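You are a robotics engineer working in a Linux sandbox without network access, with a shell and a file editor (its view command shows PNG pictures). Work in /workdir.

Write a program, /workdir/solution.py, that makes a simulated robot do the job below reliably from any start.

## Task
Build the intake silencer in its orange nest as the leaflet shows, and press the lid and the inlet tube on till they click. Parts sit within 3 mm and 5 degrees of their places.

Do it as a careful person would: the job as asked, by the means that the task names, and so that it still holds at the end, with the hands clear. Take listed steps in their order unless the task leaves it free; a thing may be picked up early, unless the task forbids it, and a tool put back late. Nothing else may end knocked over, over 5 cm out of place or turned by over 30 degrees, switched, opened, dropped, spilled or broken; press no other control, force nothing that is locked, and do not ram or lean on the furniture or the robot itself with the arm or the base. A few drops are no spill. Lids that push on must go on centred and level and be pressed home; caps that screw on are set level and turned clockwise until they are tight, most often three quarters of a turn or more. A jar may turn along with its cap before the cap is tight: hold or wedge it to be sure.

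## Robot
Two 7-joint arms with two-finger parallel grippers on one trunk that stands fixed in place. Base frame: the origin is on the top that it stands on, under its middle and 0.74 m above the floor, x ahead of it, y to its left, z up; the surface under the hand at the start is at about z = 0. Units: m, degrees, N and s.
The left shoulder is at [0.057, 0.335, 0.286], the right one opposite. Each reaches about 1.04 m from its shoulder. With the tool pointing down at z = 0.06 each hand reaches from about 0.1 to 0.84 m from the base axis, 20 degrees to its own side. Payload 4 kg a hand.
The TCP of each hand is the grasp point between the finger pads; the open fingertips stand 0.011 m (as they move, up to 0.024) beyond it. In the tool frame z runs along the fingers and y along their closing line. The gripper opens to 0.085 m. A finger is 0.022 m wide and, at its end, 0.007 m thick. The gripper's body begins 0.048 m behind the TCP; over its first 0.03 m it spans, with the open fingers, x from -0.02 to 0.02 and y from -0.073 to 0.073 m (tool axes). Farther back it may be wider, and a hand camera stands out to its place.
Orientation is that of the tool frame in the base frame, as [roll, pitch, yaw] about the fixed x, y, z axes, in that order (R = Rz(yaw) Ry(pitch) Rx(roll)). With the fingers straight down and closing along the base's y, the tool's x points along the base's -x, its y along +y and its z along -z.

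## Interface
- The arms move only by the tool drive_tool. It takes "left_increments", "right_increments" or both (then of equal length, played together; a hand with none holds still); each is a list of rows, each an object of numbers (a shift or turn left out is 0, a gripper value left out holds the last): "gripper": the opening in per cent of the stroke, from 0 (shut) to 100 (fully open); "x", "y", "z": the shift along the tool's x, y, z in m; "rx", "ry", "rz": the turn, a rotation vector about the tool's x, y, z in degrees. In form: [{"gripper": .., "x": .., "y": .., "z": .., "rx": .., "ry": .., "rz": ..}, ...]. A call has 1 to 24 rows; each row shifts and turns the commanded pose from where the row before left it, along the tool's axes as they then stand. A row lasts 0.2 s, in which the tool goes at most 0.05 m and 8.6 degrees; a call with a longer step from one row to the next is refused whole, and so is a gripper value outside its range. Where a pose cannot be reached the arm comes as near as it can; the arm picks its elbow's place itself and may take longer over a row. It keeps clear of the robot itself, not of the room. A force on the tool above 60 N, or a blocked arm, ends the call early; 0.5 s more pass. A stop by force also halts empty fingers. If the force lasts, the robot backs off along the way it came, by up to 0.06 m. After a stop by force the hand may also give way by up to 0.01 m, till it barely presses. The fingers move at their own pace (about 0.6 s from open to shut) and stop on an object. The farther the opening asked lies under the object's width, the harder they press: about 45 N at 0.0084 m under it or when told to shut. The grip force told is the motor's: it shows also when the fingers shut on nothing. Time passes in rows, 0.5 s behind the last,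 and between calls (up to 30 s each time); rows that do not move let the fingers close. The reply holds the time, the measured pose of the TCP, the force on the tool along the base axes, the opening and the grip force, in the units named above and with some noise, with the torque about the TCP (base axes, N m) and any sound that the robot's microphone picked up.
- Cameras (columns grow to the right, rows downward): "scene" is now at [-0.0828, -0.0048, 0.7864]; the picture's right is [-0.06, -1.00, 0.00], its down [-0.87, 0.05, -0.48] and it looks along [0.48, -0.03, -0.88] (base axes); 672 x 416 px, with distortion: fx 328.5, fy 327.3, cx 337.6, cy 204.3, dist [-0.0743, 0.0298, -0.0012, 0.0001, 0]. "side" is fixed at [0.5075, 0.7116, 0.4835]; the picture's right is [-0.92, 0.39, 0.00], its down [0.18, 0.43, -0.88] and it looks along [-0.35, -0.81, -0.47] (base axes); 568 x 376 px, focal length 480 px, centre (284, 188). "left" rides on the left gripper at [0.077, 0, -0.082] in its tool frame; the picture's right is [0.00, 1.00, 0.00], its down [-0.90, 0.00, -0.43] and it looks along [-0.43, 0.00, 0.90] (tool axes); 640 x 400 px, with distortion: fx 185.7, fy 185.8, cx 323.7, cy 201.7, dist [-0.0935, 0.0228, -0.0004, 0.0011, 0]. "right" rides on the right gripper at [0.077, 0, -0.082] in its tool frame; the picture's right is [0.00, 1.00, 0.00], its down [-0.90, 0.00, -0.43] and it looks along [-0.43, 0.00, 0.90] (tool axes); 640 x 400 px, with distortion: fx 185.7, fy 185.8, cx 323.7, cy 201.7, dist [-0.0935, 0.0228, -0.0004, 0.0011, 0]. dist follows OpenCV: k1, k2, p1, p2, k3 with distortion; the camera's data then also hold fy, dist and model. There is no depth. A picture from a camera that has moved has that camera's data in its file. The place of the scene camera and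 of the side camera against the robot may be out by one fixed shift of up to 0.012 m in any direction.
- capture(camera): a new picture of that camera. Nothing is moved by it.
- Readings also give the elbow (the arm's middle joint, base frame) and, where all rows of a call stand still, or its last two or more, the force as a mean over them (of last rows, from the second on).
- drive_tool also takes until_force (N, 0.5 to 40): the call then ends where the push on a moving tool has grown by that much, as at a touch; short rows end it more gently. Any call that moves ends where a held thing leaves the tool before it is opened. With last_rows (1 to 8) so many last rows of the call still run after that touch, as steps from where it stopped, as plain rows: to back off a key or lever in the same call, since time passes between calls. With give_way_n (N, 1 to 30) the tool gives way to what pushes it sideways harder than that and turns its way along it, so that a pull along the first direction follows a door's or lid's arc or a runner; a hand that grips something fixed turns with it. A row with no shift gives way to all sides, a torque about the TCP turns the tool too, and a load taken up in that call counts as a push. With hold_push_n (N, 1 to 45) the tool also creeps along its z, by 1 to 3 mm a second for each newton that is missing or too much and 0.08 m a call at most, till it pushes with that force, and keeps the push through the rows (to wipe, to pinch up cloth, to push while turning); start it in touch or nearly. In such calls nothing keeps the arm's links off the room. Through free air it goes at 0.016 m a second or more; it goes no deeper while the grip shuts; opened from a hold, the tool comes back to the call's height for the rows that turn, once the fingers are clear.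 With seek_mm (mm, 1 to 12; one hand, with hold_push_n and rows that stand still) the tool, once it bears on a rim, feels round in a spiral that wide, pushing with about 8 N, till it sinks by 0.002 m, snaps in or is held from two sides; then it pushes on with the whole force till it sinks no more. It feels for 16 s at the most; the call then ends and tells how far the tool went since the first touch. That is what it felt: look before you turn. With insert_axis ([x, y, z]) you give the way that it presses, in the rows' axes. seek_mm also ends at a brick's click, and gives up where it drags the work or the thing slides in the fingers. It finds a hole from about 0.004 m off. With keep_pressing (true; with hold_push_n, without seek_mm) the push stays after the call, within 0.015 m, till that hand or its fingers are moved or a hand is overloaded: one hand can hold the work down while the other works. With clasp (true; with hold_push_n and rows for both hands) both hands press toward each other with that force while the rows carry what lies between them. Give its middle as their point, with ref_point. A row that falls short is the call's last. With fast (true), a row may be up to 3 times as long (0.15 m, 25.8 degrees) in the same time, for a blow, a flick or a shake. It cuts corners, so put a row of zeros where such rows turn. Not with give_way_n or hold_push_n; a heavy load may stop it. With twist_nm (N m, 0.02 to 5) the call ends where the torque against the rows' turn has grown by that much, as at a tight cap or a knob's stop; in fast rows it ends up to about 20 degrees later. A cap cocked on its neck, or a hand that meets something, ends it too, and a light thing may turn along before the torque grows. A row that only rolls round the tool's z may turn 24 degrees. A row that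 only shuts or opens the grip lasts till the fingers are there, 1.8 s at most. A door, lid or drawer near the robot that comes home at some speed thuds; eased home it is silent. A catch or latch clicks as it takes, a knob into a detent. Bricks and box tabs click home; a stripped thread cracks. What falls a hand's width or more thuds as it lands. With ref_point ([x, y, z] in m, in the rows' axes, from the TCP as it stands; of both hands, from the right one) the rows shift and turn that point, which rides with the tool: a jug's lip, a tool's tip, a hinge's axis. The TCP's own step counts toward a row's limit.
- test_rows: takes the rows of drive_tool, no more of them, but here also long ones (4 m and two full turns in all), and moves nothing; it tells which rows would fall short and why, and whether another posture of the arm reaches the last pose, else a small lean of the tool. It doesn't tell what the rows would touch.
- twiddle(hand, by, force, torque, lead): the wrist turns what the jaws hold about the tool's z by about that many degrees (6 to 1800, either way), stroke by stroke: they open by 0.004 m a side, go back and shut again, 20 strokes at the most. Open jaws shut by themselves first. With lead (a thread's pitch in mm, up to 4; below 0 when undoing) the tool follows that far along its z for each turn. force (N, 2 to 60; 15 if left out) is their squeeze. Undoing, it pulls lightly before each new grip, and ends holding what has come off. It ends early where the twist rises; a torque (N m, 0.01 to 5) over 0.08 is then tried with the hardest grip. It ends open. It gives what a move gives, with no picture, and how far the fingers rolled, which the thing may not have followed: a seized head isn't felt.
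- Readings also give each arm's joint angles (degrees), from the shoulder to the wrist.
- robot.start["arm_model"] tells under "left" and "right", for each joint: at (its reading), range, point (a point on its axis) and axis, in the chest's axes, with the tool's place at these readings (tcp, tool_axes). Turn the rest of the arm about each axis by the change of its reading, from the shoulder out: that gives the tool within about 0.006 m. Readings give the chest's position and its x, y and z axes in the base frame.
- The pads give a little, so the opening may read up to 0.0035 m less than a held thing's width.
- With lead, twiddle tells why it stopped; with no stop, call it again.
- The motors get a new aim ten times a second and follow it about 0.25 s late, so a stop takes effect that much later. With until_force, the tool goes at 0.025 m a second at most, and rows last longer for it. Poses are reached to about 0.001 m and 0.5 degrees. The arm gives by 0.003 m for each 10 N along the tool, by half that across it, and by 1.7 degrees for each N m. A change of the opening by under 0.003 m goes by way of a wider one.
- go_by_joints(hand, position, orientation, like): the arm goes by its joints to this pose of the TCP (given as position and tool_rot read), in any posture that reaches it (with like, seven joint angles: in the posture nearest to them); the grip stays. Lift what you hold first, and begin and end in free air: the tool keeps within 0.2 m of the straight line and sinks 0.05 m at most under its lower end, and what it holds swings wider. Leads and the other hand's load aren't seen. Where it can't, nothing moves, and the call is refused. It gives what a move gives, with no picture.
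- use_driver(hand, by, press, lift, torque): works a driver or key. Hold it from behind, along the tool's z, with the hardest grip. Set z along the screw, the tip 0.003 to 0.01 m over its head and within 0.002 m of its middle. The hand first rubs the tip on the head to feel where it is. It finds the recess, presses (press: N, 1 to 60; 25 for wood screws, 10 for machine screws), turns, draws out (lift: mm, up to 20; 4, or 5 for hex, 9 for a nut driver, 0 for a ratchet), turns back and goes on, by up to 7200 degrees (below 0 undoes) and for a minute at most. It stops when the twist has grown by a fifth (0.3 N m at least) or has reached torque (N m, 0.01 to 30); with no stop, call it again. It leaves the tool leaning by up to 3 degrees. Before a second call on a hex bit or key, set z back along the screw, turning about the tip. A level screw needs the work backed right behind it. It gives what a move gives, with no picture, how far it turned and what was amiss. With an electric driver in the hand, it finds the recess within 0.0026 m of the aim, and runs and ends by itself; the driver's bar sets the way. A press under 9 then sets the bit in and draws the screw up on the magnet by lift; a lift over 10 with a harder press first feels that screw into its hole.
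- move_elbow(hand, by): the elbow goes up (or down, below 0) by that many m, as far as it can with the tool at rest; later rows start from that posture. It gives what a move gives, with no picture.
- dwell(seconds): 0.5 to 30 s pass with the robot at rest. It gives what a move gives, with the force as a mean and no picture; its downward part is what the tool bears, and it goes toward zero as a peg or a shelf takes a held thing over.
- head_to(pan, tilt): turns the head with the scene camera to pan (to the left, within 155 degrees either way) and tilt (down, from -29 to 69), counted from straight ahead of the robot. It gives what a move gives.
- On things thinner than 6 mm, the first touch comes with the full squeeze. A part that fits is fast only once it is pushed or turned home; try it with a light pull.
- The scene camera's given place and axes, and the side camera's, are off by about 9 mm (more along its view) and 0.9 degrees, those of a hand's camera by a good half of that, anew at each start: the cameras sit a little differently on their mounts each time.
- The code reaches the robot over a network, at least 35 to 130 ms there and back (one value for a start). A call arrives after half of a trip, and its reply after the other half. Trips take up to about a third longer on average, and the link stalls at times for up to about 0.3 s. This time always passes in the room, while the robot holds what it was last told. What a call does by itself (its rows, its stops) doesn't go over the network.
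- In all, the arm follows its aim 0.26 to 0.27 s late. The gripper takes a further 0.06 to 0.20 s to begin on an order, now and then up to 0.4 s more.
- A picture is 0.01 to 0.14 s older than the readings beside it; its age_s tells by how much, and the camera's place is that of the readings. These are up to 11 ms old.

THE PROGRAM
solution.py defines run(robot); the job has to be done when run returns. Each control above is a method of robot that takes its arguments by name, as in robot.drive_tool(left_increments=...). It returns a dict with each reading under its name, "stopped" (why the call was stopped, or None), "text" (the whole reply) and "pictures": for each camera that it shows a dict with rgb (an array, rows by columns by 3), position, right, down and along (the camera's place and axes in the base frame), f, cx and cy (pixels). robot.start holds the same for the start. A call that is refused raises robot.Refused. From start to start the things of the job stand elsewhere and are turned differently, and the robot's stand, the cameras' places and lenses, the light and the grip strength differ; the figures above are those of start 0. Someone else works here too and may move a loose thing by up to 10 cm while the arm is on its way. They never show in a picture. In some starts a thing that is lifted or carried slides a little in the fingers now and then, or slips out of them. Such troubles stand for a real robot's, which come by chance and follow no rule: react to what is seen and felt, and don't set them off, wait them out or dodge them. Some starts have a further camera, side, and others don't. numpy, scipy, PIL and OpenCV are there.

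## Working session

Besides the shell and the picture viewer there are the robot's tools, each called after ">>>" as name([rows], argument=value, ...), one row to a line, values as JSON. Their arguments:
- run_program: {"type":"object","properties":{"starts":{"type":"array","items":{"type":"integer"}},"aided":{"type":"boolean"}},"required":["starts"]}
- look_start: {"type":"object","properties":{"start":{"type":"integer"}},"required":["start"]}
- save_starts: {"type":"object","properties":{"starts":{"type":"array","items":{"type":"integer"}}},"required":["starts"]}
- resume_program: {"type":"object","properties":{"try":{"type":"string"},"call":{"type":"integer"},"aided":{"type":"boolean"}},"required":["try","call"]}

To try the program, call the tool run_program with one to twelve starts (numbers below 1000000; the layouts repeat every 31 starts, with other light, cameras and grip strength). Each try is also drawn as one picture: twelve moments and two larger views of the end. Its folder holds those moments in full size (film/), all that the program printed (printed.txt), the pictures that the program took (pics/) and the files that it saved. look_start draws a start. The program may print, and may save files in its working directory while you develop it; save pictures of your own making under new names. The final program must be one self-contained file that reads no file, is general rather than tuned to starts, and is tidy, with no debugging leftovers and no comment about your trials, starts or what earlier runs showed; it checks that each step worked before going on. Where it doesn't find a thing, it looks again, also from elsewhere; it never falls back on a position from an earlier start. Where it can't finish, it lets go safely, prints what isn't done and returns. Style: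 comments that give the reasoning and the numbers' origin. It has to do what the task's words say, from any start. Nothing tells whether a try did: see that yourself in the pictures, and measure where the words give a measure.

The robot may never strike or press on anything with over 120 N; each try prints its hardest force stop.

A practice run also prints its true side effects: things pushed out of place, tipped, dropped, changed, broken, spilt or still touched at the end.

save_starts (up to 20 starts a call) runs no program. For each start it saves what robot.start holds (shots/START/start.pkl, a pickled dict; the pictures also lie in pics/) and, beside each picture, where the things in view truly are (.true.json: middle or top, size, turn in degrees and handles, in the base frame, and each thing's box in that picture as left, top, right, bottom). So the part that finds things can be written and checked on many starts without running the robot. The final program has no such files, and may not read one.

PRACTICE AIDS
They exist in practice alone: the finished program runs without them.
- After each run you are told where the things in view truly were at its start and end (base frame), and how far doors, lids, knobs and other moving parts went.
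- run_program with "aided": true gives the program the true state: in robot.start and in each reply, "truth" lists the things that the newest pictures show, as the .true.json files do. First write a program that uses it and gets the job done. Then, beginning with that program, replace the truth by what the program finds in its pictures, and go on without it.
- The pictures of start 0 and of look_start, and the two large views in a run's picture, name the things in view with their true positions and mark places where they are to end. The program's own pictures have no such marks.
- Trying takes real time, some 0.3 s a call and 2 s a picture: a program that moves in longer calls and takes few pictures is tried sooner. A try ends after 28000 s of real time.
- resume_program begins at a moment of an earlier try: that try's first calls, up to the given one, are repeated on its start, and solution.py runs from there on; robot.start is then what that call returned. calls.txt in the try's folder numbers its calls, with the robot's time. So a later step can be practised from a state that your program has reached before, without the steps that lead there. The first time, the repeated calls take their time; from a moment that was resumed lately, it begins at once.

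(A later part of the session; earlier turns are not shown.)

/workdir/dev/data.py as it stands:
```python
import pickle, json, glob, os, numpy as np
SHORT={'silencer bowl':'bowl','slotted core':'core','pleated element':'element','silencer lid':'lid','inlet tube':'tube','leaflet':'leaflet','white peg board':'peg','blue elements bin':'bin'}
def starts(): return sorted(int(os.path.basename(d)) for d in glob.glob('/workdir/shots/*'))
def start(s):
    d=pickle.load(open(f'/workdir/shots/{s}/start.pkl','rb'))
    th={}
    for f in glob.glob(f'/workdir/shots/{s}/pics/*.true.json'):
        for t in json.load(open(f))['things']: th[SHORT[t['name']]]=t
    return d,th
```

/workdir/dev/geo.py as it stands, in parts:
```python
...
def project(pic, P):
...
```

View /tmp/a.png

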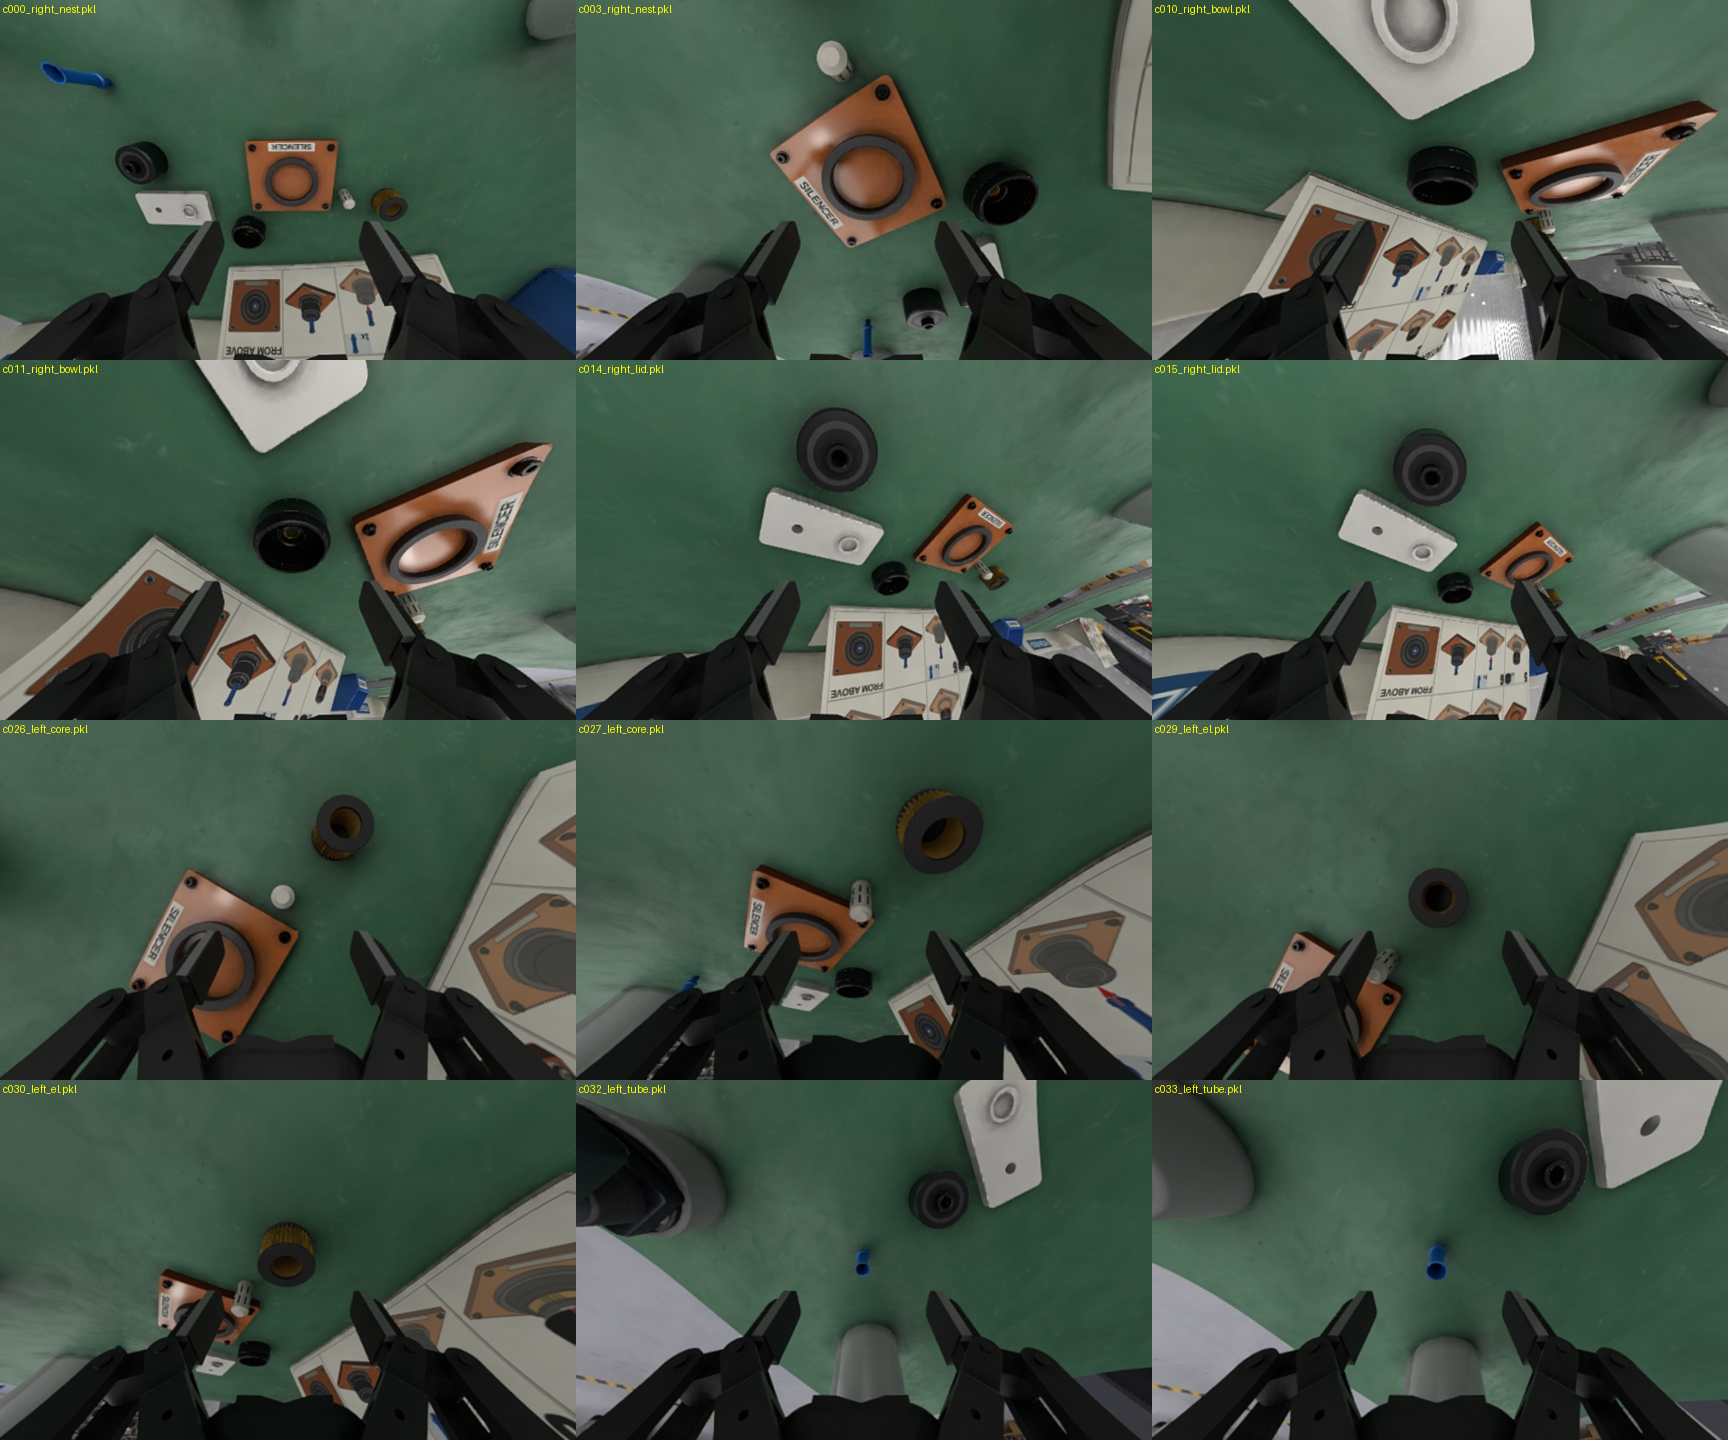

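View /tmp/b.png

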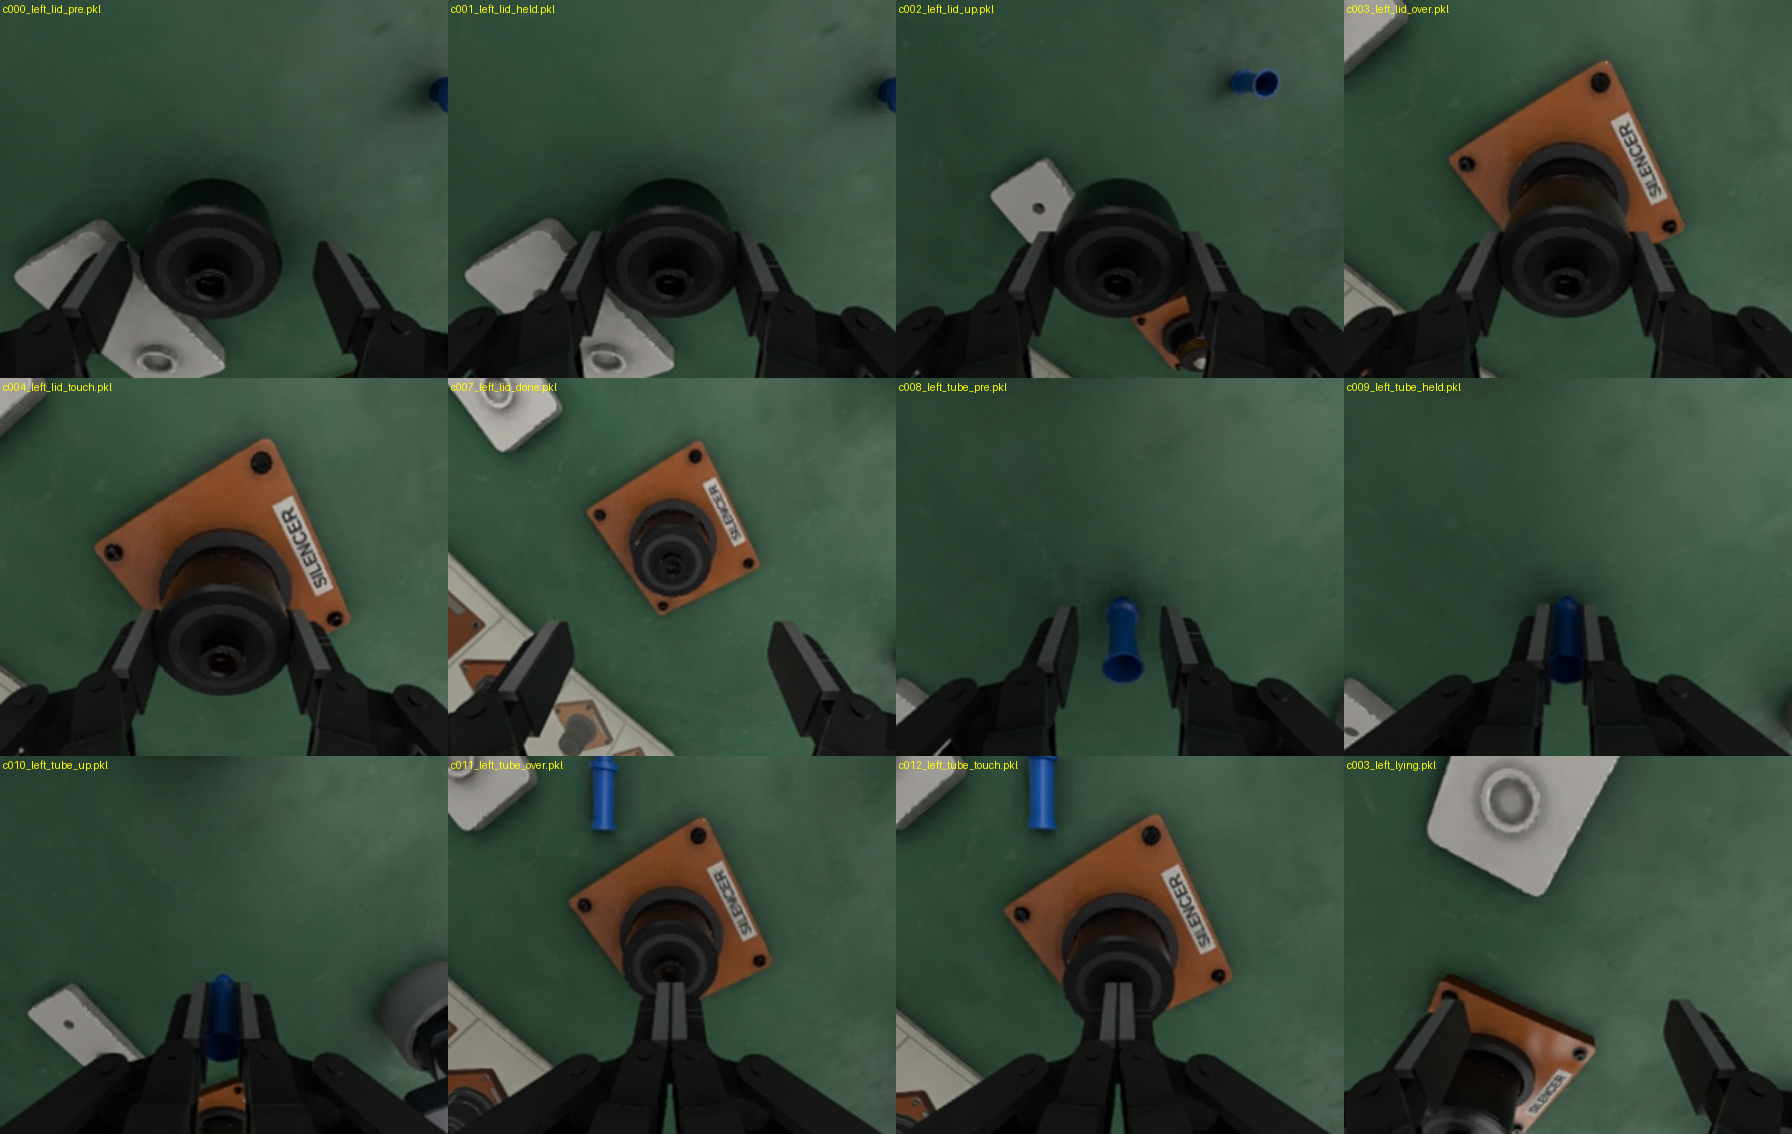

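```bash
cd /workdir; ls shots/{2,7,12,13,25,24,17}/pics | grep -v json | tr '\n' ' '; python3 dev/sheet.py shots/{2,12,13,25}/pics/000_scene.png $(ls shots/{2,7,12,13,25,24,17,28}/pics/000_side.png 2>/dev/null) -c 3 -s 0.9 -g 0.8 -o /tmp/a.png; cd dev; python3 -c "
from data import *
for s in (2,7,12,13,25):
    d,th=start(s); print(s, d['left_position'], d['left_elbow'], d['right_position'], d['right_elbow'], th['leaflet']['centre'], th['leaflet']['yaw'], d['head pan, tilt'])
"
```

```text
shots/12/pics: 000_left.png 000_right.png 000_scene.png 000_side.png  shots/13/pics: 000_left.png 000_right.png 000_scene.png 000_side.png  shots/17/pics: 000_left.png 000_right.png 000_scene.png 000_side.png  shots/2/pics: 000_left.png 000_right.png 000_scene.png 000_side.png  shots/24/pics: 000_left.png 000_right.png 000_scene.png 000_side.png  shots/25/pics: 000_left.png 000_right.png 000_scene.png 000_side.png  shots/7/pics: 000_left.png 000_right.png 000_scene.png 000_side.png 2 [0.4924, 0.2297, 0.2501] [0.2474, 0.398, 0.6555] [0.4392, -0.136, 0.3192] [0.2031, -0.337, 0.6791] [0.597, -0.274, 0.133] -177.0 [2.0, 51.4]
7 [0.4209, 0.185, 0.3332] [0.181, 0.3812, 0.6875] [0.472, -0.2691, 0.2458] [0.2008, -0.364, 0.6836] [0.762, -0.275, 0.133] 175.0 [9.5, 48.6]
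12 [0.4274, 0.1692, 0.2841] [0.1876, 0.3476, 0.6875] [0.5314, -0.3496, 0.2425] [0.2567, -0.2174, 0.6421] [0.488, 0.295, 0.133] 15.0 [-8.8, 61.4]
13 [0.4362, 0.1454, 0.2775] [0.2062, 0.3372, 0.6771] [0.479, -0.2564, 0.2432] [0.233, -0.4201, 0.6608] [0.51, 0.311, 0.133] 11.0 [-26.1, 52.6]
25 [0.4439, 0.1199, 0.2866] [0.2142, 0.322, 0.676] [0.5474, -0.3963, 0.2539] [0.2785, -0.2473, 0.6365] [0.453, 0.308, 0.133] -6.0 [-18.0, 56.4]
```

View /tmp/a.png

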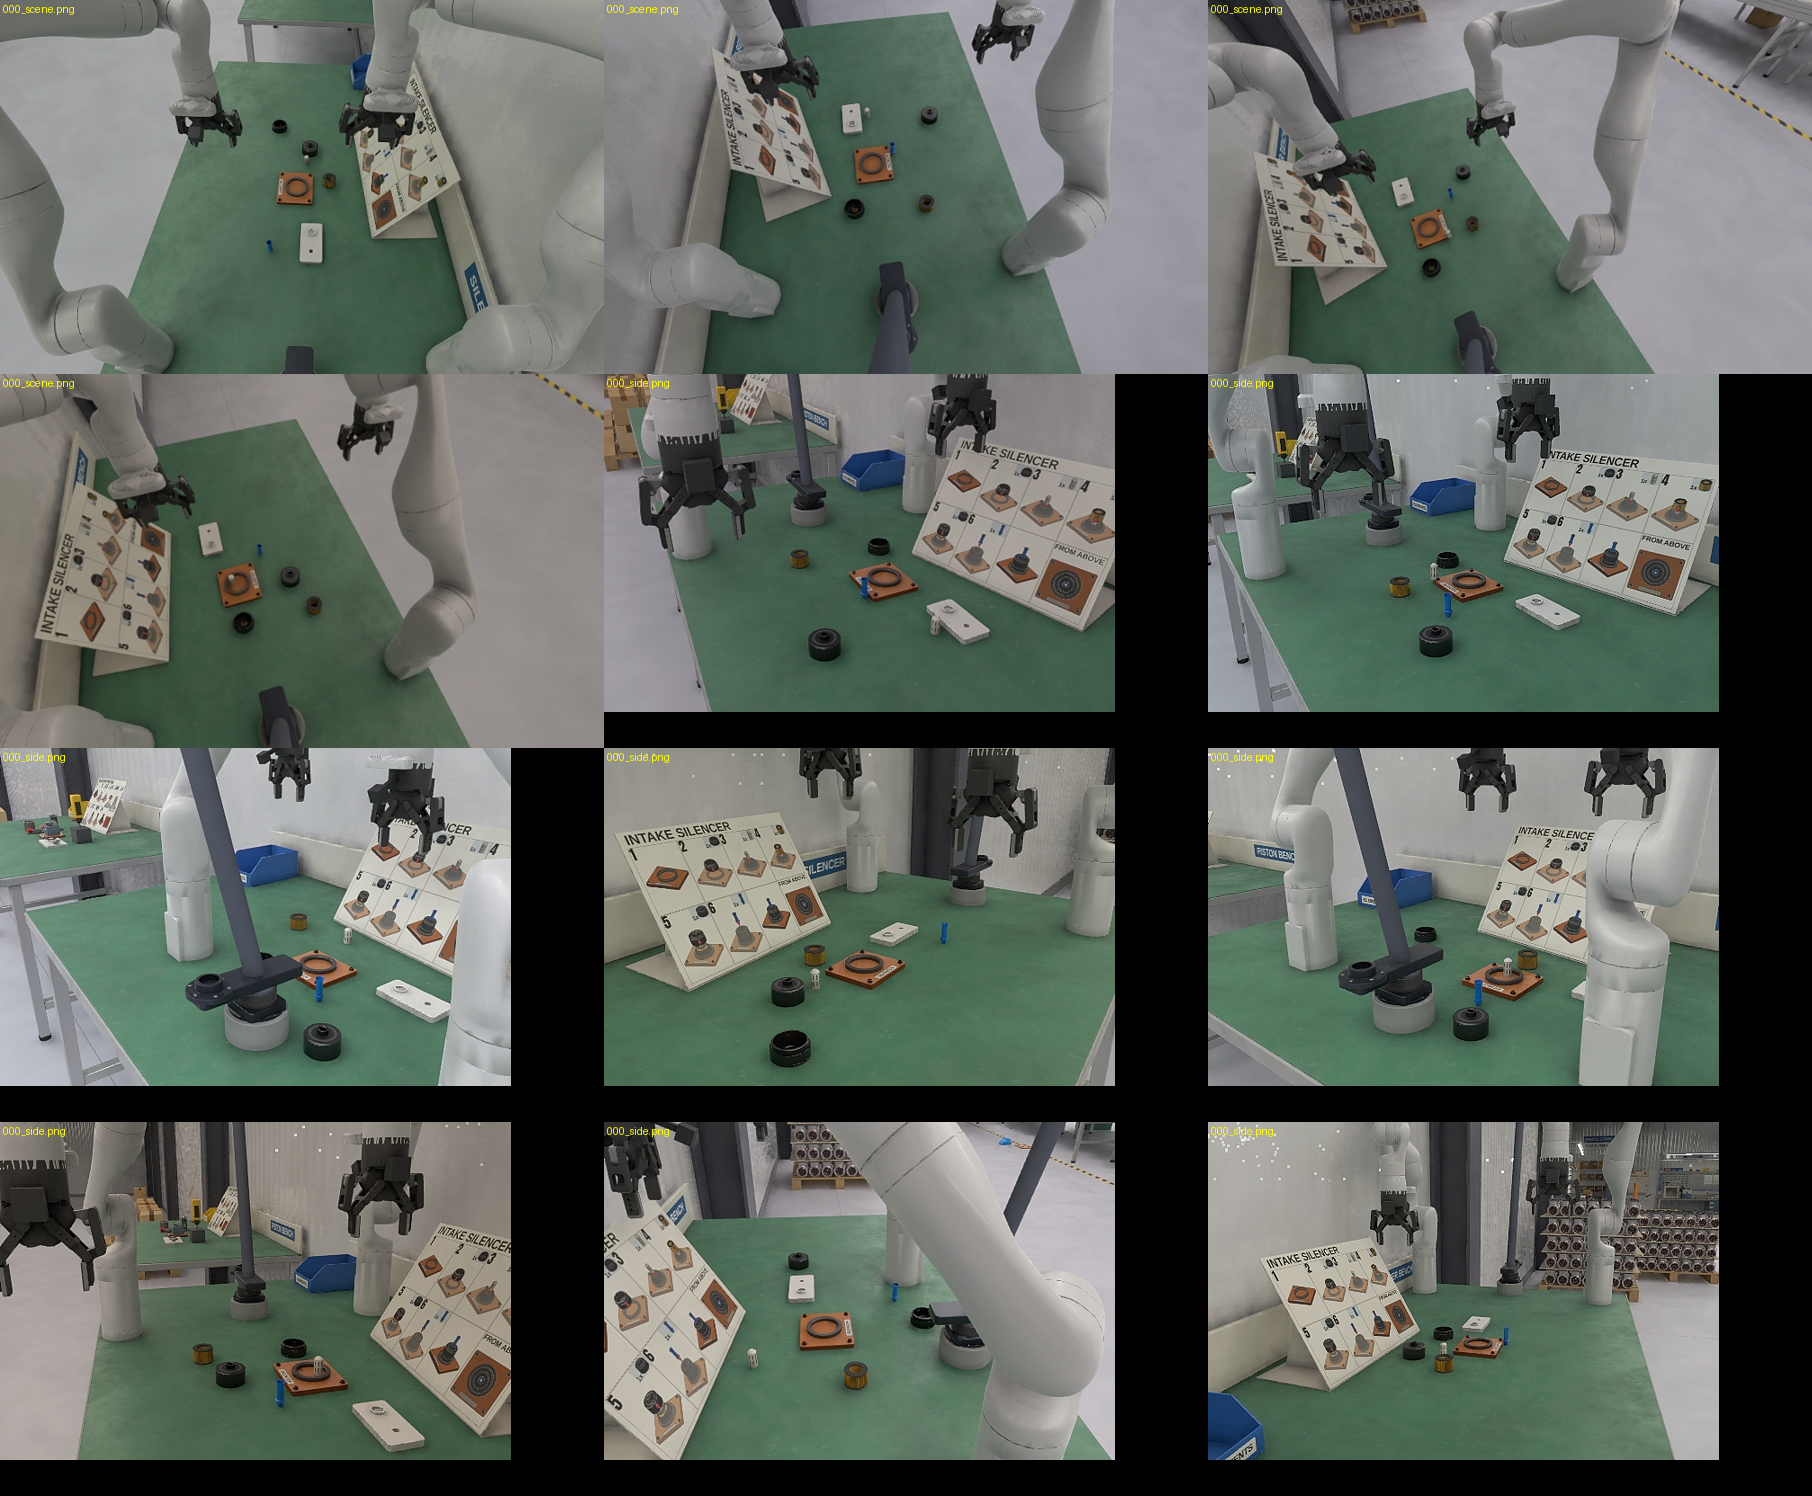

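```bash
cd /workdir/dev; cat > /tmp/m.py <<'E'
import sys; sys.path.insert(0,'/workdir/dev')
from data import *; from geo import *
def box(lo,hi):
    L=[]
    import itertools
    C=np.array(list(itertools.product(*zip(lo,hi))))
    for i in range(8):
        for j in range(i):
            if (C[i]!=C[j]).sum()==1: L.append(np.linspace(C[i],C[j],10))
    return L
def circ(c,r):
    a=np.linspace(0,2*np.pi,40); return np.array(c)+r*np.c_[np.cos(a),np.sin(a),0*a]
L=box([-0.105,-0.024,0.095],[0.085,0.024,0.115])+[circ([0,0,0],.045),circ([0,0,.045],.045),circ([0.06,.33,0],.047),circ([0.06,-.33,0],.047),np.linspace([0,0,.11],[-0.12,0,.75],10)]
ims=[]
for s,c in ((25,'side'),(24,'side'),(17,'side'),(0,'scene'),(12,'scene'),(28,'scene')):
    d,th=start(s); p=d['pictures'][c]; im=cv2.resize((255*(p['rgb']/255.)**.7).astype(np.uint8),None,fx=3,fy=3,interpolation=cv2.INTER_CUBIC)
    for l in L: cv2.polylines(im,[(project(p,l)*3+1).astype(np.int32)],False,(255,0,0))
    u=(project(p,[0,0,.08])*3).astype(int); im=cv2.copyMakeBorder(im,250,250,250,250,0)
    ims.append(im[u[1]:u[1]+500,u[0]:u[0]+500])
cv2.imwrite('/tmp/a.png',np.vstack([np.hstack(ims[:3]),np.hstack(ims[3:])])[...,::-1])
d,th=start(0); print(d['arm_model']['left'])
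E
python3 /tmp/m.py
```

```text
{'at': [-29.23, 24.61, -58.12, 83.59, 20.93, 83.31, 151.03], 'range': [[-175.0, 175.0], [-126.0, 126.0], [-175.0, 175.0], [2.0, 145.0], [-175.0, 175.0], [-117.0, 117.0], [-175.0, 175.0]], 'point': [[0.06, 0.33, -0.1283], [0.0574, 0.3347, 0.0], [0.1307, 0.383, 0.1913], [0.2045, 0.4205, 0.3848], [0.383, 0.3149, 0.3627], [0.475, 0.2639, 0.3503], [0.4749, 0.2639, 0.1829]], 'axis': [[0.0, 0.0, -1.0], [-0.4883, 0.8727, 0.0], [0.3634, 0.2033, 0.9092], [0.4158, 0.8379, -0.3536], [0.8691, -0.4807, -0.117], [0.4841, 0.875, 0.0012], [0.0001, 0.0013, -1.0]], 'slides': [False, False, False, False, False, False, False], 'tcp': [0.4749, 0.2641, 0.0408], 'tool_axes': [[-1.0, -0.0002, -0.0001], [-0.0002, 1.0, 0.0013], [0.0001, 0.0013, -1.0]]}
```

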